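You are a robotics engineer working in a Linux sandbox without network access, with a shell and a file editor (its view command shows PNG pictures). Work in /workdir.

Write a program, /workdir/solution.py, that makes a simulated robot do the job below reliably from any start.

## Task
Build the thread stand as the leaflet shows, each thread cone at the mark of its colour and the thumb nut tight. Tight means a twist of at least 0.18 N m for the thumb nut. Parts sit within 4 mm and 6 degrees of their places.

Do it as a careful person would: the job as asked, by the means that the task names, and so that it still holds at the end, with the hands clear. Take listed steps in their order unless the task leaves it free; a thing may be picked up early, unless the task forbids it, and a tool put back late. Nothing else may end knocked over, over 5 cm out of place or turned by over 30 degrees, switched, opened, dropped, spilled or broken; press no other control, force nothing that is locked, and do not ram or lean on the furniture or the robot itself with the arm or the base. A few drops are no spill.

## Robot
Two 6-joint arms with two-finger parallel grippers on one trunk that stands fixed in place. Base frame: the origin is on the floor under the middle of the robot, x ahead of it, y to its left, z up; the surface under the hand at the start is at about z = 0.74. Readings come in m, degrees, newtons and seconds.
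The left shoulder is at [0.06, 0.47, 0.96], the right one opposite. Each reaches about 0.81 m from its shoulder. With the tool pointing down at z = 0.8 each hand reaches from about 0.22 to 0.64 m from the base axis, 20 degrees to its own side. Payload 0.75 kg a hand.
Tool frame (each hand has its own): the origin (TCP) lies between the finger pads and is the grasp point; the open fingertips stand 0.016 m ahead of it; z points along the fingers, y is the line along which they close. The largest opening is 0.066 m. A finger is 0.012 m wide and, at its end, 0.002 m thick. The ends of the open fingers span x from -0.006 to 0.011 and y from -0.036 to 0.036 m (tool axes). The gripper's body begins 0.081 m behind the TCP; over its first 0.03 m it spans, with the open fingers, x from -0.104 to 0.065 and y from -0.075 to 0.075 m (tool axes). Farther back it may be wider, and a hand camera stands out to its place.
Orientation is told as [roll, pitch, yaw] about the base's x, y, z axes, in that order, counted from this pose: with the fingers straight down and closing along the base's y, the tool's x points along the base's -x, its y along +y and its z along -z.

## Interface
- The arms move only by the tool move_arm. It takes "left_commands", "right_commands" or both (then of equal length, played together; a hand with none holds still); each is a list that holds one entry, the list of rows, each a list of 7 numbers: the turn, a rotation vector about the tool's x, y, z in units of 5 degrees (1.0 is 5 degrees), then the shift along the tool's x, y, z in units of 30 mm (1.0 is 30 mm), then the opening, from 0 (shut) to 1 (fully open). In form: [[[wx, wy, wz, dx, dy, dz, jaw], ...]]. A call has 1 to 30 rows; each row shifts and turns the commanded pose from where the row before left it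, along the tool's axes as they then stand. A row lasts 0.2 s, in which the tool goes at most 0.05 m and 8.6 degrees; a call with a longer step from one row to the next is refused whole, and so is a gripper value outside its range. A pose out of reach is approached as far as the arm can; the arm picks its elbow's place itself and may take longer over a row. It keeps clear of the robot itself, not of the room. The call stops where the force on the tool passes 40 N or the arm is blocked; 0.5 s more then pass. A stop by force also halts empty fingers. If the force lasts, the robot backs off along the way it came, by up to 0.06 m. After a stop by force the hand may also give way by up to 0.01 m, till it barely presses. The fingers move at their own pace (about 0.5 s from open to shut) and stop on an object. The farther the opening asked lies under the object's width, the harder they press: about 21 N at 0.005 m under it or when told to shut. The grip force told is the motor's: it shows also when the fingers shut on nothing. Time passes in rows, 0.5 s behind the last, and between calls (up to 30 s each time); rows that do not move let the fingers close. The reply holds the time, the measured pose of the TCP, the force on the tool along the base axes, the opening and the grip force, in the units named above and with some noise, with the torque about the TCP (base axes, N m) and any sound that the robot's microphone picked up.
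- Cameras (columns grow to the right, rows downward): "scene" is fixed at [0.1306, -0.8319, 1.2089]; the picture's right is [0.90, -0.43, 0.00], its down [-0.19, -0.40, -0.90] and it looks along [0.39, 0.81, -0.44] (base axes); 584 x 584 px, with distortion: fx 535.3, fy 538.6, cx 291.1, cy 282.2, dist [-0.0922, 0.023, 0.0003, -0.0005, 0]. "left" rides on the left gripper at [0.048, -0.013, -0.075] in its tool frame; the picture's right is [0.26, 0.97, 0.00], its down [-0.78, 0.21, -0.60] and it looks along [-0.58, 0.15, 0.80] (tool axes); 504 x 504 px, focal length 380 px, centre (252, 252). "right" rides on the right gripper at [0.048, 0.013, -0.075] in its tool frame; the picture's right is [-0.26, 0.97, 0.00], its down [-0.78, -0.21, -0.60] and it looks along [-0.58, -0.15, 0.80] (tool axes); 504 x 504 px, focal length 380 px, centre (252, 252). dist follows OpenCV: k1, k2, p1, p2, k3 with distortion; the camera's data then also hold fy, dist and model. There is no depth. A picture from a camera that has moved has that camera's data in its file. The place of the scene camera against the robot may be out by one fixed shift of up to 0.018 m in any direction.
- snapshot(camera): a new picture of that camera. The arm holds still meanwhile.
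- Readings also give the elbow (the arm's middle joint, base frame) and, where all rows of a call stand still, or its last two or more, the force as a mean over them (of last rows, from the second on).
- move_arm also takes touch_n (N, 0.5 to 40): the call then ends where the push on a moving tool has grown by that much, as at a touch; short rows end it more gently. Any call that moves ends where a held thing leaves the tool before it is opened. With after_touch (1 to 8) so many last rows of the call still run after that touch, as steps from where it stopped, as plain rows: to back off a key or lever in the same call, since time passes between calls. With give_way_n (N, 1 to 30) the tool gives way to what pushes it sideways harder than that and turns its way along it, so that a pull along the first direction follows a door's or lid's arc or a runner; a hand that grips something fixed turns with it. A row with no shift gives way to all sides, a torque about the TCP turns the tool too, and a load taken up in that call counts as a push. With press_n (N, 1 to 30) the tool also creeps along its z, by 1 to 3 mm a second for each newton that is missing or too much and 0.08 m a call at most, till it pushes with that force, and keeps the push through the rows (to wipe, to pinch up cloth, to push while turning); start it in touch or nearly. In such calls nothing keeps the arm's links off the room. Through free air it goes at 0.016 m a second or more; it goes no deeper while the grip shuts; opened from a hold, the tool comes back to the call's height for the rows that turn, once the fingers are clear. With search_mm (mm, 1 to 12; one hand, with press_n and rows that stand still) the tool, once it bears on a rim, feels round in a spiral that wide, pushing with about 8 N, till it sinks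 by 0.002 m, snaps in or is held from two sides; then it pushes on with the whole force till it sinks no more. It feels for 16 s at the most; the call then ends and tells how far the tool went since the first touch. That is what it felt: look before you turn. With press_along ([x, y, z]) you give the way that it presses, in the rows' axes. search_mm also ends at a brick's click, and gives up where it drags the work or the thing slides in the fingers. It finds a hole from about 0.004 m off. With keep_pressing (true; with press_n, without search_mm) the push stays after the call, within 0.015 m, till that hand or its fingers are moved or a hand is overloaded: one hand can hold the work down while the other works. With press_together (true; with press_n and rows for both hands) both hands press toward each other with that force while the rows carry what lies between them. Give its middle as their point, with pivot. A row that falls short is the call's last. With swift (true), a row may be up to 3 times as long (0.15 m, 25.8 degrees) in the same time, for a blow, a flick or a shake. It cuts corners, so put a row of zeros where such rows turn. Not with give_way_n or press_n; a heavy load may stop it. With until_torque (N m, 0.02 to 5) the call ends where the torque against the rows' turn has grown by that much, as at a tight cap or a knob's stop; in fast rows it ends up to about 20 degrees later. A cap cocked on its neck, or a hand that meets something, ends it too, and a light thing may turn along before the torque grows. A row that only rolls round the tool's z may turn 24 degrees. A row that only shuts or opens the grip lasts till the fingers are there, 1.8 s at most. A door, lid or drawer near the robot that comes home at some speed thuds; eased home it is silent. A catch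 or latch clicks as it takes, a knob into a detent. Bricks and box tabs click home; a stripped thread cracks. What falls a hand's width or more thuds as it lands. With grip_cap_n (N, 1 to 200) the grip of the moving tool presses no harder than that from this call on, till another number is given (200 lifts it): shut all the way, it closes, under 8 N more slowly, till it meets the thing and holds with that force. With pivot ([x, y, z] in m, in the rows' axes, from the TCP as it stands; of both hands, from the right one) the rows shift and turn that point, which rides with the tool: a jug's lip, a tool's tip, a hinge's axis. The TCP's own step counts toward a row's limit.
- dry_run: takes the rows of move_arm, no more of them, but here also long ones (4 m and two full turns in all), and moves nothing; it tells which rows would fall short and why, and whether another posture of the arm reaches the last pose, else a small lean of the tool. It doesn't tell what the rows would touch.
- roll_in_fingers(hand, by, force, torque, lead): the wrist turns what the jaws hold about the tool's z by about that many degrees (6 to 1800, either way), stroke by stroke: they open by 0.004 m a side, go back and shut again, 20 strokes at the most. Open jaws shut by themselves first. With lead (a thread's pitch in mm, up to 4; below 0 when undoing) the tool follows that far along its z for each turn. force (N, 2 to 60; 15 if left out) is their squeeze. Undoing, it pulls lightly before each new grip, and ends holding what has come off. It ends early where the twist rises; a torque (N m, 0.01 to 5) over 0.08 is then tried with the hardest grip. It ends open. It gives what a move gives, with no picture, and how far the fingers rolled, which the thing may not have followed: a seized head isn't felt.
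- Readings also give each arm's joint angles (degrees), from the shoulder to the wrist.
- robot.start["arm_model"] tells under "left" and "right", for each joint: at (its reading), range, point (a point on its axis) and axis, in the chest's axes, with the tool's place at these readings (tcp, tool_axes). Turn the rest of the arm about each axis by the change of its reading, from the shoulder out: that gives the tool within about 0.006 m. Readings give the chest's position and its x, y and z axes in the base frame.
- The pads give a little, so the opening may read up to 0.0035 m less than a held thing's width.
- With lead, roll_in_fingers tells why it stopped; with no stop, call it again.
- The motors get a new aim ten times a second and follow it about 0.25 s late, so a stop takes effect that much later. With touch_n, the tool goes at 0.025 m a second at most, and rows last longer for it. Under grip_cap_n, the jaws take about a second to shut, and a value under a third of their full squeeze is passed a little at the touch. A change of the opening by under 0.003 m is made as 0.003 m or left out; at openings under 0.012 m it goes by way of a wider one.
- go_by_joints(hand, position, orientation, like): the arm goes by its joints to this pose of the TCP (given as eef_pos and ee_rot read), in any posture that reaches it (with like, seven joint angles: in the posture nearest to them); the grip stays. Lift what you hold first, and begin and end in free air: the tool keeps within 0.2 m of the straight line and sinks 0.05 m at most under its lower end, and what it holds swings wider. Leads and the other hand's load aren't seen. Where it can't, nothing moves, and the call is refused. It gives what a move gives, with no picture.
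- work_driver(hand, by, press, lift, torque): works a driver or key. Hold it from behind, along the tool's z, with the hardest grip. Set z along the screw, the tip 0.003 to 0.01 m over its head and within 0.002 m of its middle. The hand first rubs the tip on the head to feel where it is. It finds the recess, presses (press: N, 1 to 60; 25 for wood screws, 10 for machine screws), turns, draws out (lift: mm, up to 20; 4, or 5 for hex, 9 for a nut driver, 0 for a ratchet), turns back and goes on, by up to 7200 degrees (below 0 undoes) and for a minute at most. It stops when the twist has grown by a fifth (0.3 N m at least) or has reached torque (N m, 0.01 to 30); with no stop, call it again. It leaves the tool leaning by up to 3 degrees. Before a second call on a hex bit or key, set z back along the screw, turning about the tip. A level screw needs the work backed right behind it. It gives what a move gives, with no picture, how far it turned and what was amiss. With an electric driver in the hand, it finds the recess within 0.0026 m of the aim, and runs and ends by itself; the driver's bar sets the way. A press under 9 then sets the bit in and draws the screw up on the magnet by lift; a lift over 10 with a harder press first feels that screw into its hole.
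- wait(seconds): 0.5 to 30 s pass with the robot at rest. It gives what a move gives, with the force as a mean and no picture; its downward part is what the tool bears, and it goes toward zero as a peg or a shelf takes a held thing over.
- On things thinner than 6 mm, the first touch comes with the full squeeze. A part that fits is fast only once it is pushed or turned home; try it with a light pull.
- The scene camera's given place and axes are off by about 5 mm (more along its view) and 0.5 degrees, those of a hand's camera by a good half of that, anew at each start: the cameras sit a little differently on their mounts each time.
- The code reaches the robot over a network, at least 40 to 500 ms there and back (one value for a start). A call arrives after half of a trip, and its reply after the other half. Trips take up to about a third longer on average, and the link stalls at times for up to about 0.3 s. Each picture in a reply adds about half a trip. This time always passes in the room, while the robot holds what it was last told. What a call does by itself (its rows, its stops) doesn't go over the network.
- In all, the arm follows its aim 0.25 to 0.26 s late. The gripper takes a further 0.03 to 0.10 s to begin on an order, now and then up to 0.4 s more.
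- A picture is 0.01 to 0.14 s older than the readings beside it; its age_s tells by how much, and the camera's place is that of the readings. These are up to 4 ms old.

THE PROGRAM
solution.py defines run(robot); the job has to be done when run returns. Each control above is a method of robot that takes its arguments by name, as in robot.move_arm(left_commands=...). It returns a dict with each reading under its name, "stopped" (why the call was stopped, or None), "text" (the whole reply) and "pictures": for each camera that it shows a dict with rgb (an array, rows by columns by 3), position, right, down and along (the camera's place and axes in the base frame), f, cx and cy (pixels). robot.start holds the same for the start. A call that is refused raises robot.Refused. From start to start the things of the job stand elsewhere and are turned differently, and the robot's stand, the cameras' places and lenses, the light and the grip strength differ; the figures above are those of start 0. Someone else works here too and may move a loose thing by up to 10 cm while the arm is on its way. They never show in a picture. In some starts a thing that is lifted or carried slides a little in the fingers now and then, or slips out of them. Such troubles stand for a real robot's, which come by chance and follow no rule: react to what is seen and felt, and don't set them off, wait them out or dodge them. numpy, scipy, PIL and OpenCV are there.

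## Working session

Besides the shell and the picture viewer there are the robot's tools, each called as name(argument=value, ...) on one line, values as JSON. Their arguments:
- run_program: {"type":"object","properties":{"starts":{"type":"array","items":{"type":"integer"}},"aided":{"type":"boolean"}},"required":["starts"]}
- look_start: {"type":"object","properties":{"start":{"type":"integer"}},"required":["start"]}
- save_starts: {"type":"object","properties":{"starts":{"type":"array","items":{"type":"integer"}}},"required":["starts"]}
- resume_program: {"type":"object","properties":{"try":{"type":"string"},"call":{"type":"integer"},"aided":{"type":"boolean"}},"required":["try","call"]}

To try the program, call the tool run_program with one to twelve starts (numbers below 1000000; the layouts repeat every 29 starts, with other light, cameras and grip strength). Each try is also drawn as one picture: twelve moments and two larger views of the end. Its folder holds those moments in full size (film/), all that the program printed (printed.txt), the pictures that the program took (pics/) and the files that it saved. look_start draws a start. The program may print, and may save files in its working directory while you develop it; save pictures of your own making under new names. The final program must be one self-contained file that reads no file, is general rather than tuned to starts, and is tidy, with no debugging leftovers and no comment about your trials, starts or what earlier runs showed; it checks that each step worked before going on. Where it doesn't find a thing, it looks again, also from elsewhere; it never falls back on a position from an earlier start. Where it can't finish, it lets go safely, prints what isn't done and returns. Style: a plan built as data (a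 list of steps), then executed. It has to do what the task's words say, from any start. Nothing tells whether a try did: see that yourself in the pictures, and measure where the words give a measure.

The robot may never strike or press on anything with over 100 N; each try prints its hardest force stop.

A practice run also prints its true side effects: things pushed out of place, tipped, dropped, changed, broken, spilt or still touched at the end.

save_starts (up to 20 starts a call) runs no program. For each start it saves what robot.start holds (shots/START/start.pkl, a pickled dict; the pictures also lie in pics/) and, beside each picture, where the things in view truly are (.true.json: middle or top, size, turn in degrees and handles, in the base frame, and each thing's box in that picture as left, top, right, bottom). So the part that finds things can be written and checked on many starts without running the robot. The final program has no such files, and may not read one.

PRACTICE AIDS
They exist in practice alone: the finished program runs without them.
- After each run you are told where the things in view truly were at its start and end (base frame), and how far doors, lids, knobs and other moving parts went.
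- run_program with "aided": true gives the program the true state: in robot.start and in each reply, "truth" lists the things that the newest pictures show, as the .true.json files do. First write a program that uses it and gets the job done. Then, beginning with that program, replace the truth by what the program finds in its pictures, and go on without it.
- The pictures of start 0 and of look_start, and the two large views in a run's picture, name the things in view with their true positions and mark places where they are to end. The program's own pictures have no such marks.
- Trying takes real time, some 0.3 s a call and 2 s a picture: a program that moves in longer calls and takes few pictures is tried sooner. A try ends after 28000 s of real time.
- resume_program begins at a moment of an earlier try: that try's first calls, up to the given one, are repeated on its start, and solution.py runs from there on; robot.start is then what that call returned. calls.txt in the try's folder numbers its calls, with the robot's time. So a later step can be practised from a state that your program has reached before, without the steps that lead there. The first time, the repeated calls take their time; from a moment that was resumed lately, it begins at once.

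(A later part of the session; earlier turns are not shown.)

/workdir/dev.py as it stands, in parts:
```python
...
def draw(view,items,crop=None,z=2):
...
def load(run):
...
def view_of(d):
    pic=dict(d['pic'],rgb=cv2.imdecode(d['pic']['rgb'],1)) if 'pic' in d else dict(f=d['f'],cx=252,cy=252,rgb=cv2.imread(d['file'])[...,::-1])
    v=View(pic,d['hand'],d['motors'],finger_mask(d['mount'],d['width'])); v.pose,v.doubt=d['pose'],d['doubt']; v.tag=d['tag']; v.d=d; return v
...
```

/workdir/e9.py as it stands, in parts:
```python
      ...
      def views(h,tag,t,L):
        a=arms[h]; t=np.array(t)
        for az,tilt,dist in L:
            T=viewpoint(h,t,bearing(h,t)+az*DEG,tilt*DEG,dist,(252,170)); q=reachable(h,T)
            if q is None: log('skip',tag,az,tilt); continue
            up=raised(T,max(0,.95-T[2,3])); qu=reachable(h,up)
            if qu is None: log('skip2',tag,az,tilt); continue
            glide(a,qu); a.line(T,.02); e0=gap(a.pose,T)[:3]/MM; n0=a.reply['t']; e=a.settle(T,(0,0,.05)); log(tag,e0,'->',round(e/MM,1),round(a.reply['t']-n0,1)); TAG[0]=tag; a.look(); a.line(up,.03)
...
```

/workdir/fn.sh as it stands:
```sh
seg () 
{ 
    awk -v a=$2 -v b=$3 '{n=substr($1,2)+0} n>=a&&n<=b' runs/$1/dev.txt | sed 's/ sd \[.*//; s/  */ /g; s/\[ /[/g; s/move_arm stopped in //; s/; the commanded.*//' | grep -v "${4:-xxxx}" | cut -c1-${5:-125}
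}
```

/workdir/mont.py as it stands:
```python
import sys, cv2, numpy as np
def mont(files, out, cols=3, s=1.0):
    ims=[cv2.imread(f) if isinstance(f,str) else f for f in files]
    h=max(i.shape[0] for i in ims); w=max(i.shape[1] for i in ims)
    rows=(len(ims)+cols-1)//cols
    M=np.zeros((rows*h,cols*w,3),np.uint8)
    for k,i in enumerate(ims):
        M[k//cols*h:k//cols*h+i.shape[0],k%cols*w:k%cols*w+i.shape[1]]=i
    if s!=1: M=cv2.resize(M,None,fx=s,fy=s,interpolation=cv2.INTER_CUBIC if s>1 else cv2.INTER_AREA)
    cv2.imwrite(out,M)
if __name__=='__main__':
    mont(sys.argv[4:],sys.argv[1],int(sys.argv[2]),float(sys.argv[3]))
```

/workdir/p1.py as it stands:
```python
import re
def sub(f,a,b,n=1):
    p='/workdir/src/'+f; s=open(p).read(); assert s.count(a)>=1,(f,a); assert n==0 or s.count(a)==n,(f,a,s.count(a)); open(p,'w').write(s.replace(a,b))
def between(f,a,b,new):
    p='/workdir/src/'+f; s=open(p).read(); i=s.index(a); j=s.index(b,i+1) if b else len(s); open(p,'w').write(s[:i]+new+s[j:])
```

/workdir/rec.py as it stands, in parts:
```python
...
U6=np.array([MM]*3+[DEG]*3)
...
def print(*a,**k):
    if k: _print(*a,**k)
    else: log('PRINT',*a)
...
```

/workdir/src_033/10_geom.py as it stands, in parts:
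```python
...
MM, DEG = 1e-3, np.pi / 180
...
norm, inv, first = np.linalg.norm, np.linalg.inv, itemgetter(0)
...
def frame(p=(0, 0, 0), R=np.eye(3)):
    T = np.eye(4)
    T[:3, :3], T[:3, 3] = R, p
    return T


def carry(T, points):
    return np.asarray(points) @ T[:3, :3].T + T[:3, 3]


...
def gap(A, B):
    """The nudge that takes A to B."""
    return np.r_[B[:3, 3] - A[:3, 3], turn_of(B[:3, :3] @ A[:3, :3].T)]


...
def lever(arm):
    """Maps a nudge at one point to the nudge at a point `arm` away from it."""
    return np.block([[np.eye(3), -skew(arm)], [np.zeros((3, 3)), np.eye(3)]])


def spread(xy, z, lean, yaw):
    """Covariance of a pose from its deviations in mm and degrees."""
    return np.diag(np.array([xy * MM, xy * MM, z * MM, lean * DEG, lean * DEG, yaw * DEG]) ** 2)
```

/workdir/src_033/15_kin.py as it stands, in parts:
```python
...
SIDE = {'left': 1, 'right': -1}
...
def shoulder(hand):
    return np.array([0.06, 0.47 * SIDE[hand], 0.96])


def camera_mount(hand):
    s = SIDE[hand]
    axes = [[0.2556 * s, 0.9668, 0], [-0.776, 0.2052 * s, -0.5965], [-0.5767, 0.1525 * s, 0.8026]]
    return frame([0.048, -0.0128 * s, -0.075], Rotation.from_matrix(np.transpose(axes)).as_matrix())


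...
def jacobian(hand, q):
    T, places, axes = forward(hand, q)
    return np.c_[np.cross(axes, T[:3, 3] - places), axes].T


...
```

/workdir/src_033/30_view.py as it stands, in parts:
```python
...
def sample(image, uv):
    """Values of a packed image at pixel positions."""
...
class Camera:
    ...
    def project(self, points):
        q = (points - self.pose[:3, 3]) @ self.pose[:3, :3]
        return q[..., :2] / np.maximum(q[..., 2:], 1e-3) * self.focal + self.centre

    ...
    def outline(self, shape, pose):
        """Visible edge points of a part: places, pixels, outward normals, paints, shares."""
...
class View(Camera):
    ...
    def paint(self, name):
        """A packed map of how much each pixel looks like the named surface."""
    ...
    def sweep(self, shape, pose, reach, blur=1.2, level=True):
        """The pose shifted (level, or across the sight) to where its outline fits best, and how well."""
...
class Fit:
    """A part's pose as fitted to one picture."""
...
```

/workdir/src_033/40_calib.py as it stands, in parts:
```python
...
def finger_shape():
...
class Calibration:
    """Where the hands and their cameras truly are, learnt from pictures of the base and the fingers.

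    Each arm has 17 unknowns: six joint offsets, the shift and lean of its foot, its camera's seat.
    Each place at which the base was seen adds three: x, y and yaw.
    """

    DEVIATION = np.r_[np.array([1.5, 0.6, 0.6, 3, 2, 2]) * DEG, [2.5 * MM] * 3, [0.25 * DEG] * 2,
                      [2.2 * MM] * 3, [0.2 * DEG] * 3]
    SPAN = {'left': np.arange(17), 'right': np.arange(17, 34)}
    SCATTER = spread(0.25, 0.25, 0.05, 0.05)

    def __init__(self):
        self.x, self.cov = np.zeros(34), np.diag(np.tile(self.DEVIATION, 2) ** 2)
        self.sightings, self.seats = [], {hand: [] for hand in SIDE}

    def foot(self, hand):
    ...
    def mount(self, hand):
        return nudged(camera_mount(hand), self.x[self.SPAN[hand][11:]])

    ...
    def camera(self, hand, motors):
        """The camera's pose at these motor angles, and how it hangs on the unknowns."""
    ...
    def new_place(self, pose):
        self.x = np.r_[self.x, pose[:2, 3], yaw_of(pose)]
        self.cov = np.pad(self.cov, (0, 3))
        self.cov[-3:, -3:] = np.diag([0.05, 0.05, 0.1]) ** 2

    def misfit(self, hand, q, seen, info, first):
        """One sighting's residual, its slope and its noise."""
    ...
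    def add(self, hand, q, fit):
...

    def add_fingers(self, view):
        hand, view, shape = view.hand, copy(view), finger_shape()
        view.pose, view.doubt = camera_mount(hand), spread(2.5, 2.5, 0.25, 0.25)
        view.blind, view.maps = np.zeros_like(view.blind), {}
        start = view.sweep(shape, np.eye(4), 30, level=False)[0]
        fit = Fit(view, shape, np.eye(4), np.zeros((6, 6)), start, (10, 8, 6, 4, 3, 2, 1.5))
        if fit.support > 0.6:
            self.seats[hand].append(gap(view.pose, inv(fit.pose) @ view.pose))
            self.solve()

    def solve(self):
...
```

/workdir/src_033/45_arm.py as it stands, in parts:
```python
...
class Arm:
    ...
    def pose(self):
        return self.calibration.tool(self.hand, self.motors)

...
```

View /workdir/v/a.png

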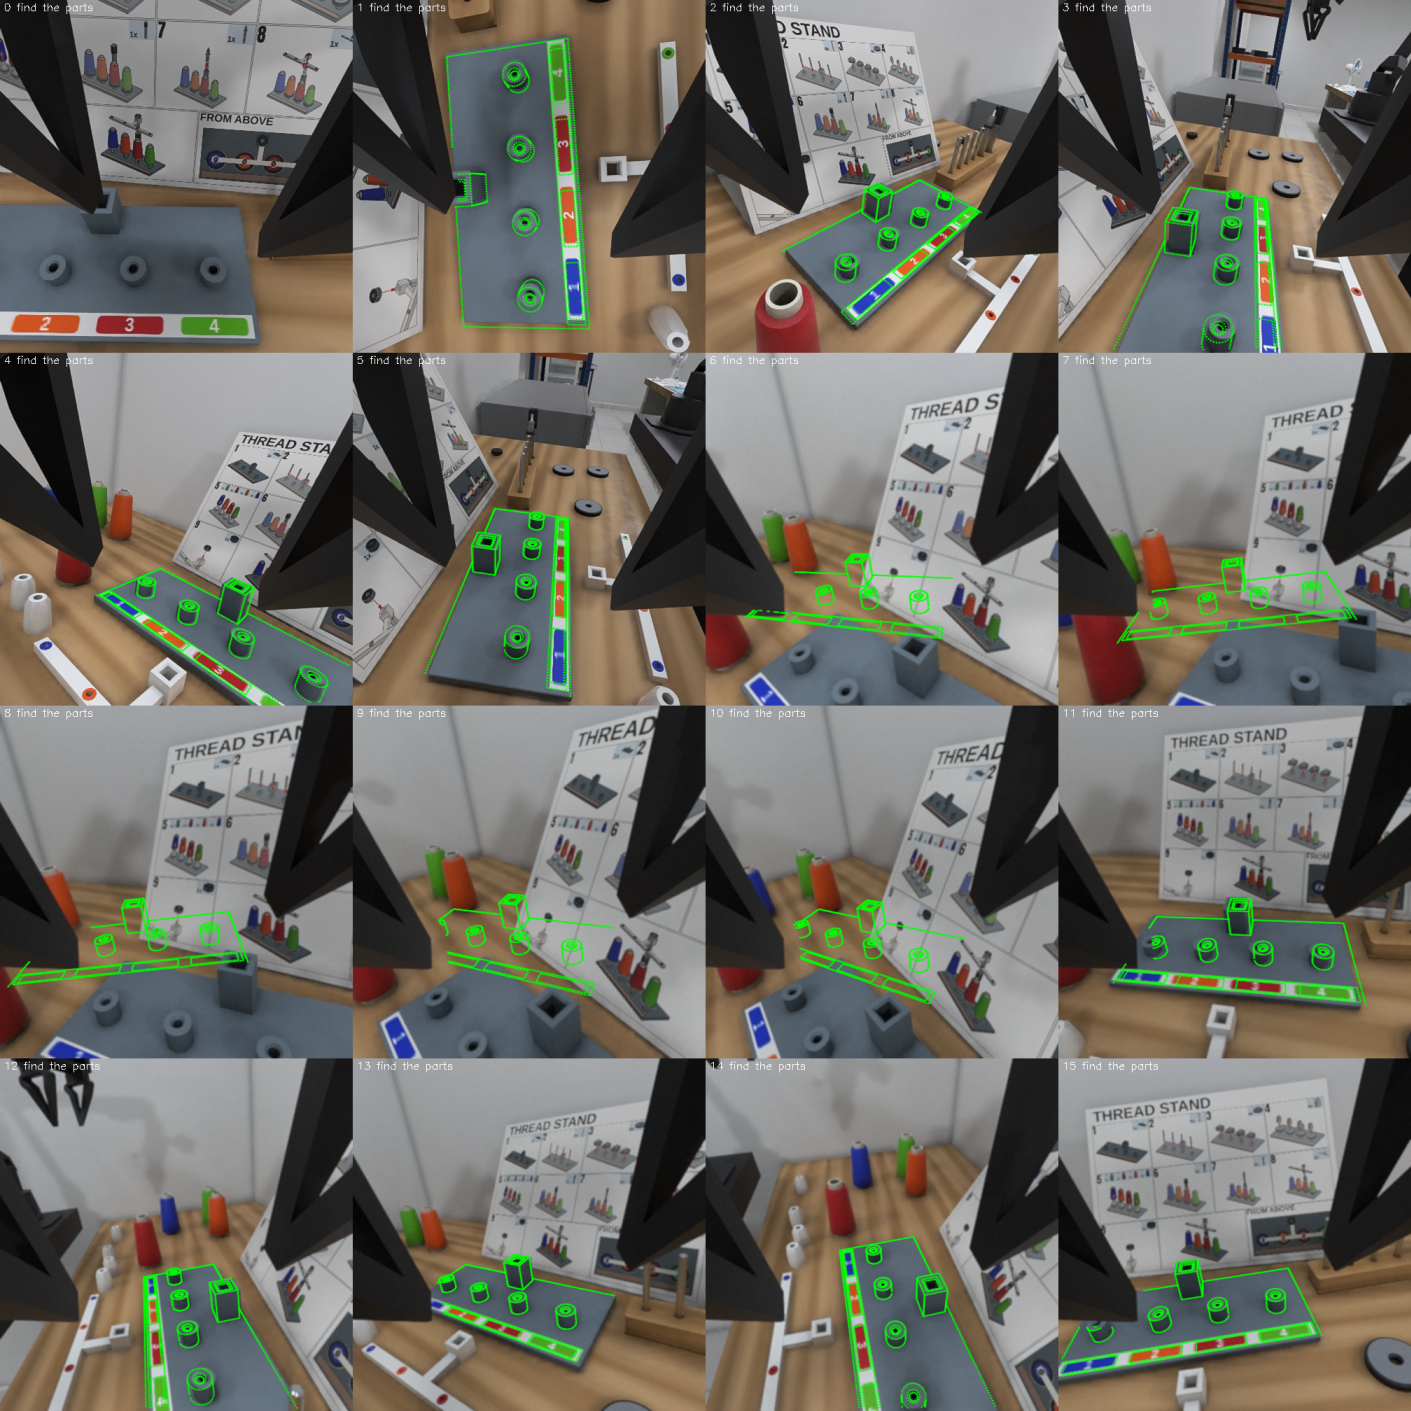

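```bash
cd /workdir; cat > t45.py <<'EOF'
from dev import *
def exact(self,hand,motors):
    tool,foot=self.tool(hand,motors),self.foot(hand); pose=tool@self.mount(hand); H=np.zeros((6,len(self.x)))
    joints=np.kron(np.eye(2),foot[:3,:3])@jacobian(hand,motors+self.x[self.SPAN[hand][:6]])
    H[:,self.SPAN[hand]]=np.c_[lever(pose[:3,3]-tool[:3,3])@joints,lever(pose[:3,3]-carry(foot,shoulder(hand)))[:,:5],np.kron(np.eye(2),tool[:3,:3])]
    return pose,H
old=Calibration.camera
np.set_printoptions(precision=1)
for f in sorted(glob.glob('runs/03[13]*/state_s1.pkl'))+['runs/033_start8/state_failed.pkl']:
    c=pickle.load(open(f,'rb'))['cal']; n=int(f.split('/')[1].split('start')[1])
    tr=[t for t in json.load(open(f'shots/{n}/pics/000_scene.true.json')) if 'base' in t['name']] if 1 else 0
    out=[]
    for cam in (old,exact):
        Calibration.camera=cam; k=Calibration(); j1=[]
        for i,(h,q,seen,info,first_) in enumerate(c['sightings']):
            k.seats[h]=c['seats'][h][:len(k.seats[h])+1]
            if k.sightings: k.solve()
            P=k.camera(h,q)[0]
            if not k.sightings: k.new_place(P@seen)
            k.sightings.append((h,q,seen,info,34)); k.solve(); j1.append(k.x[0]/DEG)
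        res=[np.sqrt(r@inv(N)@r) for r,H,N in (k.misfit(*s) for s in k.sightings)]
        out+=[(k.x[34:36]-tr[0]['centre'][:2])/MM,'j1 %.1f %.1f max %.1f'%(k.x[0]/DEG,k.x[17]/DEG,np.abs(j1).max()),'chi %.1f %.1f |'%(np.mean(res),max(res))]
    print(f.split('/')[1],*out)
EOF
python t45.py 2>&1 | tail -25
```

```text
Traceback (most recent call last):
  File "/workdir/t45.py", line 11, in <module>
    tr=[t for t in json.load(open(f'shots/{n}/pics/000_scene.true.json')) if 'base' in t['name']] if 1 else 0
                                                                                       ~^^^^^^^^
TypeError: string indices must be integers, not 'str'
```

```bash
cd /workdir; head -c 500 shots/8/pics/000_scene.true.json; sed -i "s/for t in json.load(open(f'shots\/{n}\/pics\/000_scene.true.json')) if/for t in json.load(open(f'shots\/{n}\/pics\/000_scene.true.json'))['things'] if/" t45.py; python t45.py 2>&1 | tail -25
```

```text
{"time_s": 0.0, "things": [{"name": "thread stand base", "centre": [0.434, 0.142, 0.768], "size": [0.3, 0.136, 0.056], "yaw": -88.0, "tilt": 0, "foot_top_z": [0.74, 0.796], "box": [229, 218, 361, 331]}, {"name": "spool pin", "centre": [0.471, -0.052, 0.796], "size": [0.008, 0.008, 0.1], "yaw": -87.0, "tilt": 0, "foot_top_z": [0.746, 0.846], "box": [363, 290, 371, 315]}, {"name": "spool plate", "centre": [0.302, -0.266, 0.744], "size": [0.056, 0.056, 0.009], "yaw": -150.0, "tilt": 0, "foot_top_z"031_start12 [ 0.8 -0.4] j1 0.2 0.0 max 0.4 chi 0.7 1.1 | [ 0.8 -0.4] j1 0.2 0.0 max 0.4 chi 0.7 1.1 |
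031_start13 [-1.3  2.7] j1 1.0 -1.0 max 1.1 chi 0.8 1.4 | [-1.3  2.6] j1 1.0 -1.0 max 1.1 chi 0.8 1.4 |
031_start14 [-1.1 -4.9] j1 -2.1 -2.2 max 2.2 chi 0.9 1.9 | [-1.1 -4.9] j1 -2.1 -2.2 max 2.2 chi 0.9 2.0 |
031_start15 [1.9 0.2] j1 -0.0 0.4 max 3.6 chi 16.9 194.6 | [1.9 0.2] j1 0.0 0.4 max 1.7 chi 16.9 194.6 |
031_start16 [-6.2  2.9] j1 0.7 1.0 max 1.2 chi 0.9 1.8 | [-6.2  3. ] j1 0.7 1.0 max 0.9 chi 0.9 1.8 |
031_start17 [-3.6 -3.6] j1 0.3 0.4 max 0.4 chi 0.7 1.0 | [-3.6 -3.6] j1 0.3 0.4 max 0.4 chi 0.7 1.0 |
031_start20 [-0.7 -2.9] j1 -1.4 -0.1 max 1.6 chi 0.6 1.5 | [-0.7 -3. ] j1 -1.4 -0.1 max 1.7 chi 0.6 1.5 |
031_start21 [ 3.2 -1.7] j1 -1.1 -0.0 max 1.3 chi 0.9 1.2 | [ 3.2 -1.6] j1 -1.1 -0.0 max 1.3 chi 0.9 1.2 |
031_start23 [ 8.5 -0.3] j1 0.1 0.0 max 0.3 chi 0.5 1.0 | [ 8.5 -0.4] j1 0.1 0.0 max 0.1 chi 0.5 1.0 |
031_start25 [ 2.3 -7.4] j1 0.7 1.3 max 0.7 chi 1.0 1.4 | [ 2.3 -7.3] j1 0.7 1.3 max 0.7 chi 1.0 1.4 |
033_start0 [ 3.1 -2.8] j1 -1.2 -1.1 max 1.2 chi 0.8 1.8 | [ 3.1 -2.8] j1 -1.2 -1.1 max 1.2 chi 0.8 1.8 |
033_start13 [-0.8  3.5] j1 1.1 -1.0 max 1.3 chi 0.7 1.2 | [-0.8  3.4] j1 1.1 -1.0 max 1.3 chi 0.7 1.2 |
033_start17 [-3.  -3.8] j1 0.3 0.3 max 0.4 chi 0.7 1.2 | [-3.  -3.7] j1 0.3 0.3 max 0.4 chi 0.7 1.2 |
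033_start20 [ 0.1 -2.7] j1 -1.3 -0.1 max 1.7 chi 0.6 0.9 | [ 0.1 -2.7] j1 -1.3 -0.1 max 1.7 chi 0.6 0.9 |
033_start21 [ 3.  -1.8] j1 -1.1 -0.0 max 1.3 chi 0.7 1.2 | [ 3.  -1.8] j1 -1.1 -0.0 max 1.3 chi 0.7 1.2 |
033_start23 [ 8.4 -1. ] j1 0.1 0.0 max 0.2 chi 0.5 0.9 | [ 8.3 -1. ] j1 0.0 0.0 max 0.1 chi 0.5 0.9 |
033_start25 [ 2.2 -7.8] j1 0.7 1.3 max 0.7 chi 1.0 1.6 | [ 2.2 -7.7] j1 0.7 1.3 max 0.7 chi 1.0 1.6 |
033_start26 [-3.2  0.1] j1 -0.2 0.4 max 0.3 chi 0.7 1.4 | [-3.2  0.1] j1 -0.2 0.4 max 0.3 chi 0.7 1.4 |
033_start9 [0.1 2. ] j1 1.6 -0.2 max 1.6 chi 0.6 1.2 | [0.1 2.1] j1 1.6 -0.2 max 1.7 chi 0.6 1.2 |
033_start8 [-2.6 -1.7] j1 0.4 -0.2 max 23.7 chi 2.6 5.1 | [-2.6 -1.8] j1 0.4 -0.2 max 0.4 chi 2.6 5.1 |
```

```bash
cd /workdir; cat > p20.py <<'EOF'
from p1 import *
between('40_calib.py','''        tool = self.tool(hand, motors)
        pose = tool''','''        return pose, H''','''        tool, foot, span = self.tool(hand, motors), self.foot(hand), self.SPAN[hand]
        pose, H = tool @ self.mount(hand), np.zeros((6, len(self.x)))
        joints = np.kron(np.eye(2), foot[:3, :3]) @ jacobian(hand, motors + self.x[span[:6]])
        H[:, span] = np.c_[lever(pose[:3, 3] - tool[:3, 3]) @ joints,
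                           lever(pose[:3, 3] - carry(foot, shoulder(hand)))[:, :5], np.kron(np.eye(2), tool[:3, :3])]
''')
EOF
python p20.py; cat > t46.py <<'EOF'
from dev import *
np.set_printoptions(precision=2)
U=np.r_[[DEG]*6,[MM]*3,[DEG]*2,[MM]*3,[DEG]*3]; U6=np.r_[[MM]*3,[DEG]*3]
for f in sys.argv[1:]:
    c=pickle.load(open('runs/'+f+'.pkl','rb'))['cal']; k=Calibration(); k.seats=c['seats']; k.solve()
    print(f,c['x'][34:].reshape(-1,3))
    for i,(h,q,seen,info,first_) in enumerate(c['sightings']):
        if not k.sightings: k.new_place(k.camera(h,q)[0]@seen)
        k.sightings.append((h,q,seen,info,34)); k.solve()
    for s,o in zip(k.sightings,c['sightings']):
        r,H,N=k.misfit(*s); print(s[0][0],o[-1],r/U6,'%.1f'%np.sqrt(r@inv(N)@r))
    print(k.x[:17]/U); print(k.x[17:34]/U)
    for h in SIDE: print(h,np.median(c['seats'][h],0)/U6,len(c['seats'][h]),np.std(c['seats'][h],0)/U6)
EOF
python t46.py 033_start8/state_failed 031_start15/state_s1; python - <<'EOF'
from dev import *
for r in ('033_start8','033_start9'):
    D=load(r); print({(d['hand'],d['f']) for d in D['views']})
EOF
```

```text
033_start8/state_failed [[0.54 0.61 1.05]
 [0.43 0.14 0.04]]
l 34 [ 0.17  0.62 -0.63 -0.42 -0.07 -0.05] 3.9
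l 34 [-0.16  0.79 -0.36 -0.22  0.27 -0.12] 4.2
l 34 [ 0.94  0.76  1.49  0.23 -0.12  0.06] 4.5
l 34 [-0.47 -1.59 -0.81 -0.02 -0.23  0.05] 5.0
l 34 [-0.34 -0.17  0.45 -0.04  0.1   0.14] 2.1
l 34 [-0.22 -0.85 -0.52 -0.02 -0.12  0.01] 2.4
r 37 [-0.41 -0.45 -0.15  0.02  0.11 -0.  ] 1.9
r 37 [-0.28 -0.03  0.1   0.06 -0.09  0.09] 1.1
r 37 [ 0.2   0.07 -0.12  0.   -0.22 -0.05] 0.9
r 37 [ 0.93 -0.1  -0.06  0.07  0.02 -0.01] 1.9
r 37 [ 0.1   0.47 -0.12  0.02 -0.06 -0.07] 1.2
r 37 [ 0.04  0.58  0.16  0.01 -0.01  0.05] 1.5
[ 0.42  0.18 -0.21 -0.6   2.16  0.66 -0.03 -0.69  5.85 -0.1   0.26  0.58  3.03  0.17  0.45  0.34  0.3 ]
[-0.21 -0.24  0.46  0.15  0.57 -0.93  0.03  0.69 -1.55 -0.09  0.05 -5.82 -1.46  6.29 -0.04  0.1  -0.01]
left [-0.72  3.51  2.73  0.09 -0.09  0.44] 24 [1.26 1.61 2.73 0.11 0.17 0.36]
right [nan nan nan nan nan nan] 0 [nan nan nan nan nan nan]
031_start15/state_s1 [[ 0.49 -0.04 -0.05]
 [ 0.49  0.03 -0.05]]
l 34 [ -4.51 -74.12  -0.02  -0.3   -0.2   -0.11] 194.6
l 37 [ 0.17  0.02  0.23 -0.05  0.05 -0.11] 0.9
l 37 [ 0.22  0.19 -0.21  0.03 -0.08  0.01] 0.8
l 37 [-0.27 -0.13 -0.14 -0.01 -0.05  0.01] 1.0
l 37 [-0.18  0.04  0.06  0.02 -0.01  0.04] 0.4
l 37 [ 0.11 -0.04  0.08 -0.01 -0.01  0.  ] 0.3
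r 37 [ 0.04 -0.19  0.18 -0.    0.01  0.04] 1.1
r 37 [-0.05  0.12  0.14 -0.06  0.01 -0.07] 0.7
r 37 [-0.01 -0.16  0.08  0.02 -0.05 -0.03] 0.7
r 37 [ 0.02  0.08 -0.26  0.01  0.01 -0.01] 0.6
r 37 [-0.19  0.09 -0.09  0.03 -0.02 -0.02] 0.8
r 37 [ 0.17  0.17 -0.12  0.01 -0.    0.01] 0.7
[ 0.   -0.06 -0.23  0.42  0.25 -2.05  0.06 -0.58 -1.04 -0.06  0.15 -0.76 -1.24  1.93 -0.01  0.17 -0.12]
[ 0.39  0.04  0.15 -0.73 -1.1  -1.55 -0.06  0.58  0.47 -0.11 -0.15  1.03 -1.83 -0.58  0.02 -0.04  0.09]
left [-0.93 -1.34  2.12 -0.05  0.14 -0.15] 6 [0.03 0.03 0.05 0.01 0.02 0.02]
right [ 1.1  -1.84 -0.55  0.01 -0.02  0.14] 6 [0.   0.02 0.02 0.01 0.01 0.01]
{('left', 379.6), ('right', 379.6)}
{('left', 379.6), ('right', 379.6)}
numpy/_core/fromnumeric.py:3860: RuntimeWarning: Mean of empty slice.
  return _methods._mean(a, axis=axis, dtype=dtype,
numpy/_core/_methods.py:144: RuntimeWarning: invalid value encountered in scalar divide
  ret = ret.dtype.type(ret / rcount)
numpy/_core/_methods.py:222: RuntimeWarning: Degrees of freedom <= 0 for slice
  ret = _var(a, axis=axis, dtype=dtype, out=out, ddof=ddof,
numpy/_core/_methods.py:180: RuntimeWarning: invalid value encountered in divide
  arrmean = um.true_divide(arrmean, div, out=arrmean,
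numpy/_core/_methods.py:214: RuntimeWarning: invalid value encountered in scalar divide
  ret = ret.dtype.type(ret / rcount)
```

```bash
cd /workdir; cat > t47.py <<'EOF'
from dev import *
import warnings; warnings.simplefilter('ignore')
np.set_printoptions(precision=1)
U6=np.r_[[MM]*3,[DEG]*3]
for f in sorted(glob.glob('runs/0[23][1379]*/state_s1.pkl')):
    c=pickle.load(open(f,'rb'))['cal']
    print(f.split('/')[1],*[x for h,o in (('left',11),('right',28)) for x in (len(c['seats'][h]),(np.median(c['seats'][h],0)/U6)[:3],'%.2f'%(np.std(c['seats'][h],0)/U6)[:3].max(),'|')])
D=load('033_start8'); ims=[]; shape=finger_shape()
for i in (0,1,3,5,6,11,12,14):
    v=view_of(D['views'][i]); v.pose,v.doubt=camera_mount(v.hand),spread(2.5,2.5,.25,.25); v.blind=np.zeros_like(v.blind)
    start=v.sweep(shape,np.eye(4),30,level=False)[0]
    fit=Fit(v,shape,np.eye(4),np.zeros((6,6)),start,(10,8,6,4,3,2,1.5))
    print(i,v.hand,'%.2f'%fit.support,gap(v.pose,inv(fit.pose)@v.pose)/U6)
    ims.append(draw(v,[(shape,fit.pose),(shape,np.eye(4))],z=1))
mont(ims,4,.7,'v/a.png') if 0 else cv2.imwrite('v/a.png',cv2.resize(np.vstack([np.hstack(ims[:4]),np.hstack(ims[4:])]),None,fx=.8,fy=.8,interpolation=cv2.INTER_AREA))
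EOF
python t47.py
```

```text
027_start1 6 [-5.4  0.5  2.5] 1.89 | 6 [-0.8 -2.6 -1.5] 0.06 |
027_start10 0 [nan nan nan] nan | 6 [-0.8  2.1  3.1] 0.17 |
027_start11 6 [-1.8 -0.8  1.6] 0.02 | 6 [ 1.3  1.2 -4.3] 2.24 |
027_start3 12 [ 1.4 -1.1  4.1] 0.03 | 12 [ 2.4  1.  -0. ] 0.05 |
027_start4 6 [0.  0.3 1. ] 0.03 | 6 [ 1.1  1.4 -2. ] 0.04 |
027_start5 6 [-5.6  0.1  4.1] 0.03 | 6 [ 1.1 -1.1  1.8] 0.03 |
027_start6 6 [ 1.8 -3.3  2.1] 0.02 | 6 [ 0.  -0.9 -1.5] 0.03 |
027_start7 6 [-0.6  2.   2.8] 0.03 | 6 [-1.   0.4 -1.1] 0.02 |
029_start12 6 [ 0.9 -1.2  1.3] 0.07 | 6 [ 2.9 -1.9 -0.5] 0.06 |
029_start14 7 [ 0.3 -0.7 -1.8] 0.05 | 6 [ 0.1 -0.1  4.3] 0.03 |
029_start15 7 [-0.9 -1.3  2.1] 0.05 | 6 [ 1.1 -1.8 -0.5] 0.02 |
029_start18 6 [-0.5  1.6  0.9] 0.06 | 2 [-4.3 -1.7  6.8] 0.01 |
029_start19 6 [-0.2 -0.9  3. ] 2.27 | 6 [-0.3 -1.6  2.7] 0.05 |
029_start21 6 [0.4 1.6 0.5] 0.10 | 6 [-1.9 -3.   2. ] 0.04 |
029_start22 7 [-1.   2.4 -1.5] 0.04 | 6 [-0.4 -1.5  4.4] 0.06 |
029_start23 6 [-3.5  0.2  0.9] 0.02 | 6 [ 0.1  1.  -1. ] 0.03 |
029_start24 6 [-2.1  0.9  1.6] 0.06 | 6 [-0.1 -0.9 -1.5] 0.03 |
031_start12 6 [ 0.9 -1.2  1.3] 0.08 | 6 [ 2.9 -2.  -0.4] 0.05 |
031_start13 7 [-0.1 -1.   0.1] 0.02 | 6 [-1.3  1.2  5.1] 0.03 |
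031_start14 7 [ 0.3 -0.7 -1.8] 0.05 | 6 [ 0.1 -0.1  4.3] 0.03 |
031_start15 6 [-0.9 -1.3  2.1] 0.05 | 6 [ 1.1 -1.8 -0.6] 0.02 |
031_start16 6 [-2.9  1.9  3.1] 0.03 | 6 [1.9 1.5 1.8] 0.05 |
031_start17 6 [-1.2 -2.  -1.1] 0.05 | 6 [ 1.6 -0.9 -4.2] 0.09 |
031_start20 6 [-3.1 -0.5  4.7] 0.04 | 6 [-0.6 -1.  -2.7] 0.02 |
031_start21 6 [0.4 1.6 0.5] 0.10 | 6 [-2. -3.  2.] 0.05 |
031_start23 6 [-3.5  0.2  0.9] 0.02 | 6 [ 0.1  1.  -1. ] 0.03 |
031_start25 6 [-2.4  2.4 -1.1] 0.03 | 6 [-2.3 -2.6  1.9] 0.03 |
033_start0 6 [ 1.2 -0.9  0. ] 0.03 | 6 [ 0.9  1.7 -2.8] 0.09 |
033_start13 6 [-0.1 -1.1  0.1] 0.02 | 6 [-1.3  1.2  5.1] 0.03 |
033_start17 6 [-1.2 -2.  -1.1] 0.05 | 6 [ 1.6 -0.9 -4.2] 0.06 |
033_start20 6 [-3.1 -0.5  4.7] 0.02 | 6 [-0.6 -1.  -2.7] 0.02 |
033_start21 6 [0.4 1.6 0.5] 0.10 | 6 [-2. -3.  2.] 0.03 |
033_start23 6 [-3.5  0.2  0.9] 0.03 | 6 [ 0.1  1.  -1. ] 0.05 |
033_start25 6 [-2.4  2.4 -1.1] 0.03 | 6 [-2.3 -2.6  1.9] 0.04 |
033_start26 6 [ 3.3 -0.9 -1.8] 0.02 | 6 [4.5 2.2 0.8] 0.07 |
033_start9 6 [ 1.1  2.  -1. ] 0.02 | 6 [ 0.2  2.2 -0.5] 0.05 |
0 left 0.78 [-0.8  3.7  2.8  0.1 -0.1  0.5]
1 left 0.59 [ 2.1  0.5  0.1  0.3  0.3 -0.1]
3 left 0.78 [-0.9  3.5  2.8  0.1 -0.   0.4]
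5 left 0.77 [-0.8  3.6  2.8  0.1 -0.1  0.5]
6 right 0.35 [-0.5  4.1  0.9  0.1  0.1 -0.1]
11 right 0.44 [-2.6  2.5  2.3  0.1  0.1 -0. ]
12 right 0.36 [-1.2  3.4  2.1  0.   0.1 -0.1]
14 right 0.36 [-0.8  3.8  1.4  0.   0.1 -0.1]
```

View /workdir/v/a.png

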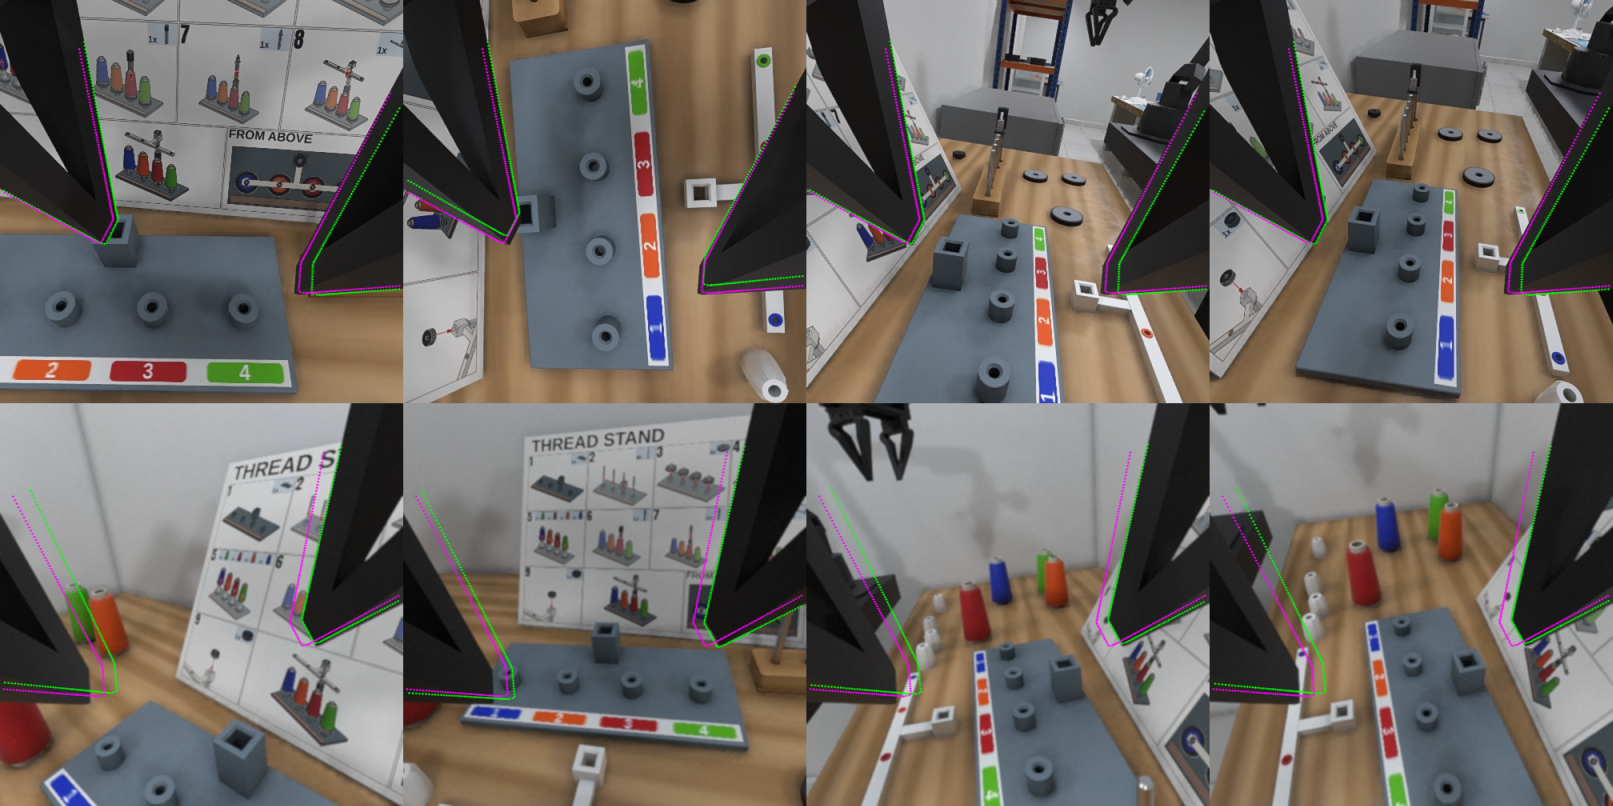

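```bash
cd /workdir; cat > p21.py <<'EOF'
from p1 import *
between('40_calib.py','''        start = view.sweep(shape, np.eye(4), 30''','''        if fit.support > 0.6:''','''        points, _, normal = (values[::3] for values in view.outline(shape, np.eye(4))[:3])
        shifts = np.array(list(product(range(-10, 11), repeat=3))) * MM
        spots = view.project(points + shifts[:, None])
        inside, outside = (sample(view.paint('black'), spots + side * normal).mean(1) for side in (-4, 4))
        start = frame(shifts[np.argmax(inside - outside)])
        fit = Fit(view, shape, np.eye(4), np.zeros((6, 6)), start, (6, 5, 4, 3, 2, 1.5))
''')
sub('40_calib.py','''    def add_fingers(self, view):
''','''    def add_fingers(self, view):
        """Measures the camera's seat from the outline of the open fingers."""
''')
EOF
python p21.py; cat > t48.py <<'EOF'
from dev import *
import dev,warnings; warnings.simplefilter('ignore')
np.set_printoptions(precision=1)
U6=np.r_[[MM]*3,[DEG]*3]; SUP=[]
_f=Fit.__init__
def f(s,*a,**k): _f(s,*a,**k); SUP.append(s.support)
Fit.__init__=f; seen=set()
for r in sorted(glob.glob('runs/0[23][1379]_*'))[::-1]:
    n=r.split('start')[1]
    if n in seen or not os.path.exists(r+'/views.pkl'): continue
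    seen.add(n); D=load(r[5:]); k=Calibration(); k.solve=lambda:None; SUP.clear(); t0=time.time()
    for h in SIDE:
        for d in [d for d in D['views'][:16] if d['hand']==h][:5]: k.add_fingers(view_of(d))
    print(r[5:],*[x for h in SIDE for x in (len(k.seats[h]),(np.median(k.seats[h],0)/U6)[:3],'%.2f'%(np.std(k.seats[h],0)/U6)[:3].max(),'|')],'min sup %.2f'%min(SUP),'%.1fs'%(time.time()-t0),flush=True)
EOF
python t48.py
```

```text
033_start9 5 [ 1.1  2.  -1. ] 0.02 | 5 [ 0.2  2.2 -0.5] 0.04 | min sup 0.97 1.2s
033_start8 5 [ 1.2 -0.1 -5.4] 0.08 | 5 [-6.1 -1.2 10.5] 0.06 | min sup 0.74 1.1s
033_start26 5 [ 3.3 -0.9 -1.8] 0.02 | 5 [4.5 2.2 0.8] 0.07 | min sup 0.95 1.1s
033_start25 5 [-2.4  2.4 -1.1] 0.03 | 5 [-2.3 -2.6  1.9] 0.04 | min sup 0.95 1.1s
033_start23 5 [-3.5  0.2  0.9] 0.03 | 5 [ 0.1  1.  -1. ] 0.05 | min sup 0.97 1.3s
033_start21 5 [0.4 1.6 0.6] 0.11 | 5 [-1.9 -3.1  2. ] 0.03 | min sup 0.95 1.2s
033_start20 5 [-3.1 -0.5  4.7] 0.02 | 5 [-0.6 -1.  -2.7] 0.03 | min sup 0.97 1.1s
033_start17 5 [-1.2 -2.  -1.1] 0.05 | 5 [ 1.6 -0.9 -4.2] 0.06 | min sup 0.86 1.1s
033_start13 5 [-0.1 -1.1  0.1] 0.02 | 5 [-1.3  1.2  5.1] 0.03 | min sup 0.96 1.1s
033_start0 5 [ 1.2 -0.9  0. ] 0.02 | 5 [ 0.9  1.7 -2.7] 0.10 | min sup 0.93 1.1s
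031_start16 5 [-2.9  1.9  3.1] 0.03 | 5 [1.9 1.5 1.8] 0.05 | min sup 0.89 1.3s
031_start15 5 [-0.9 -1.3  2.1] 0.03 | 5 [ 1.1 -1.8 -0.6] 0.02 | min sup 0.97 1.4s
031_start14 5 [ 0.3 -0.7 -1.9] 0.05 | 5 [ 0.1 -0.1  4.3] 0.04 | min sup 0.97 1.3s
031_start12 5 [ 0.9 -1.1  1.3] 0.07 | 5 [ 2.9 -2.  -0.5] 0.06 | min sup 0.92 1.2s
029_start24 5 [-2.   0.9  1.6] 0.06 | 5 [-0.1 -0.9 -1.5] 0.03 | min sup 0.94 1.7s
029_start22 5 [-1.   2.3 -1.5] 0.03 | 5 [-0.4 -1.5  4.4] 0.06 | min sup 0.95 1.3s
029_start19 5 [ 2.2 -3.3 -2.9] 0.04 | 5 [-0.3 -1.6  2.7] 0.04 | min sup 0.97 1.2s
029_start18 5 [-0.5  1.5  0.9] 0.06 | 5 [-4.2 -1.7  6.7] 0.12 | min sup 0.79 1.3s
027_start7 5 [-0.6  2.   2.8] 0.04 | 5 [-1.   0.4 -1.1] 0.01 | min sup 0.97 1.1s
027_start6 5 [ 1.8 -3.3  2.1] 0.03 | 5 [-0.  -0.9 -1.5] 0.02 | min sup 0.97 1.2s
027_start5 5 [-5.6  0.2  4.1] 0.02 | 5 [ 1.1 -1.1  1.8] 0.03 | min sup 0.99 1.2s
027_start4 5 [0.  0.3 1. ] 0.03 | 5 [ 1.1  1.4 -2. ] 0.04 | min sup 0.91 1.1s
027_start3 5 [ 1.4 -1.1  4.1] 0.02 | 5 [ 2.4  1.  -0.1] 0.05 | min sup 0.81 1.2s
027_start11 5 [-1.8 -0.8  1.6] 0.02 | 5 [ 1.3  1.2 -4.4] 0.06 | min sup 0.98 1.1s
027_start10 5 [-4.8  5.1  6.6] 0.06 | 5 [-0.8  2.1  3.1] 0.13 | min sup 0.85 1.1s
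027_start1 5 [-5.9  0.1  4.1] 0.03 | 5 [-0.8 -2.5 -1.5] 0.04 | min sup 0.94 1.1s
```

```bash
cd /workdir; python - <<'EOF'
from p1 import *
sub('40_calib.py','''        shifts = np.array(list(product(range(-10, 11), repeat=3))) * MM
''','''        shifts = np.array(list(product(range(-8, 9), range(-8, 9), range(-17, 18)))) @ view.pose[:3, :3].T * MM
''')
sub('40_calib.py','camera_mount(hand), spread(2.5, 2.5, 0.25, 0.25)','camera_mount(hand), spread(4, 4, 0.25, 0.25)')
sub('40_calib.py','[2.2 * MM] * 3','[3.5 * MM] * 3')
EOF
python t48.py | awk '{print $1,$(NF-1),$NF}' | tr '\n' ';'; . ./fn.sh; echo; seg 033_start0 338 353; echo; seg 033_start20 258 282; echo;  seg 033_start25 578 592
```

```text
033_start9 0.97 1.5s;033_start8 0.59 1.2s;033_start26 0.95 1.2s;033_start25 0.95 1.2s;033_start23 0.97 1.2s;033_start21 0.95 1.2s;033_start20 0.97 1.2s;033_start17 0.86 1.2s;033_start13 0.96 1.2s;033_start0 0.93 1.2s;031_start16 0.89 1.3s;031_start15 0.97 1.3s;031_start14 0.97 1.3s;031_start12 0.92 1.6s;029_start24 0.94 1.4s;029_start22 0.95 1.3s;029_start19 0.96 1.3s;029_start18 0.79 1.3s;027_start7 0.97 1.4s;027_start6 0.97 1.5s;027_start5 0.99 1.4s;027_start4 0.91 1.2s;027_start3 0.67 1.2s;027_start11 0.98 1.2s;027_start10 0.86 1.2s;027_start1 0.94 1.2s;
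[339] fit base v67 True sup 0.90 n 656 [0.4 -0.2 -0.3 0. 0. 0. ]
[339] alone plate v67 True sup 0.94 n 170 [-0.1 -0.7 0.7 -0. 0.4 0.2]
[339] state s10 t=710 real=634 cpu=85 mb=460
[339] STEP 10 plate 3
[339] pick plate right tilt 0 side 0 [309.8 -413.2 739.5] q [12.8 15.8 140.8 0. 23.5 -1.8]
[343] fit plate v68 True sup 1.00 n 207 [-0.1 0.4 0.8 0. -0. -0.3]
[344] TRUTH plate [323. -373. 745.] off [13.3 39.8 0.1] tilt 0 yaw 127.0
[344] settle 1 calls miss 1.3 [1.3 -0.2 -3.9 0.1 0.4 0.5]
[345] TRUTH plate [327. -359. 745.] off [17.3 53.8 0.1] tilt 0 yaw 128.0
[345] line short [-0.8 0.3 -3.9 -0.1 0.4 -0.1] F [-9.9 -1.6 24.6]
[346] STOPPED row 1 (right hand): the force on the tool passed its limit at 40 N (the readings are from after the stop)
[346] trouble in follow : the right arm was stopped: stopped in row 1 (right hand): the force on the tool passed its limit at
[346] trouble in settle : the right arm was stopped: stopped in row 1 (right hand): the force on the tool passed its limit at
[346] trouble in pick : the right arm was stopped: stopped in row 1 (right hand): the force on the tool passed its limit at 4
[346] PRINT plate 3: the right arm was stopped: stopped in row 1 (right hand): the force on the tool passed its limit at 40 N
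[346] pick plate right tilt 0 side 0 [309.7 -412.8 740.3] q [12.7 15.7 140.8 0. 23.5 28.3]
[349] fit plate v69 False sup 0.04 n 8 [1.1 3.7 -0.3 -0. -0. 0.6]
[349] trouble in pick : the plate is not at its place
[349] PRINT plate 3: the plate is not at its place
[349] search plate [309.7 -412.8 740.3]
[352] likeliest plate 0.71 [325.3 -360.3 739.7]
[352] found at [325.3 -360.3 739.7] [0. 0. 1.]
[352] pick plate right tilt 0 side 0 [325.3 -360.3 739.7] q [22.4 18.8 134.2 0. 27. 7. ]

[259] settle 2 calls miss 1.6 [1.3 -0.9 -2. -0.1 0.2 -0.4]
[260] line short [-2.2 -1. 0.8 0.2 0.2 -0.1] F [-11.2 -4.7 3.3]
[262] settle 2 calls miss 0.4 [-0.3 0.3 -0.2 0.1 -0.5 0.4]
[264] line short [0.6 -0.2 11. 0.4 -0.7 -0.3] F [1.1 1.2 -6.1]
[264] width 6.6 in hand [38.1 0.1 48.4]
[267] held v54 True sup 0.99 n 104 [-0.2 -0. 1.4] [-0.3 0.5 0.5] 
[267] fit base v54 True sup 0.99 n 56 [-0.2 -0.1 0.3 0.1 -0.1 -0. ]
[268] CLIPPED ["right hand out of reach, approached as far as the arm can: row 8 (row 8: the arm would meet the robot's body;
[269] trouble in follow : the right arm was at the end of its reach
[269] trouble in settle : the right arm was at the end of its reach
[269] trouble in try_entry : the right arm was at the end of its reach
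[270] line short [-0.9 1.6 4.7 0.5 -0.5 0.3] F [1.1 0.7 -6.8]
[270] trouble in insert : the right arm was at the end of its reach
[270] PRINT pin 1: the right arm was at the end of its reach
[274] held v55 True sup 0.89 n 65 [-0.2 -0.2 2.3] [0.4 -33. -0.6] SLID pin
[274] fit base v55 True sup 0.89 n 372 [0.3 0.1 -0.4 -0. -0. 0.1]
[275] line short [2.1 -1.3 0.9 -0.3 -0.5 0.6] F [-8.1 -10.6 0.2]
[278] settle 3 calls miss 0.5 [0. -0.2 0.9 -0.2 0.1 -0. ]
[279] line short [-0.3 0.3 2.3 0. -0.1 0. ] F [-7.2 -8.2 1.2]
[280] line short [-1.7 -1.2 -0.9 -0.1 -0.1 0.1] F [0.7 0.8 4.7]
[281] held v56 True sup 0.77 n 56 [0.7 0.1 -0.6] [-0.2 0.5 0. ] 
[281] inserted at -1.6

[578] settle 1 calls miss 0.8 [-0.7 -0.4 -2.2 -0.1 0.2 -0.2]
[579] line short [-0.5 -0.8 -1.6 -0. 0.3 -0.1] F [2. -0.8 3.3]
[580] settle 1 calls miss 0.6 [0.1 -0.6 0.4 0.1 -0.1 -0.1]
[582] line short [2.9 2. 13.4 0.1 -1.4 0.7] F [0.1 -0.1 -6.4]
[582] width 43.1 in hand [41.7 0.2 65.2]
[582] put down at [482. 466. 740.]
[586] held v107 True sup 0.74 n 106 [1.4 -0.1 -0.2] [-0.2 0.9 0.4] 
[587] PRINT cone 2: row 1 steps farther than a row can; nothing moved
[592] held v108 True sup 0.76 n 108 [0.6 -0.3 -0.5] [-0.1 -0.6 0.2] 
[592] fit base v108 True sup 0.95 n 156 [-0.3 0.3 0.4 0.1 0.1 0.3]
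```

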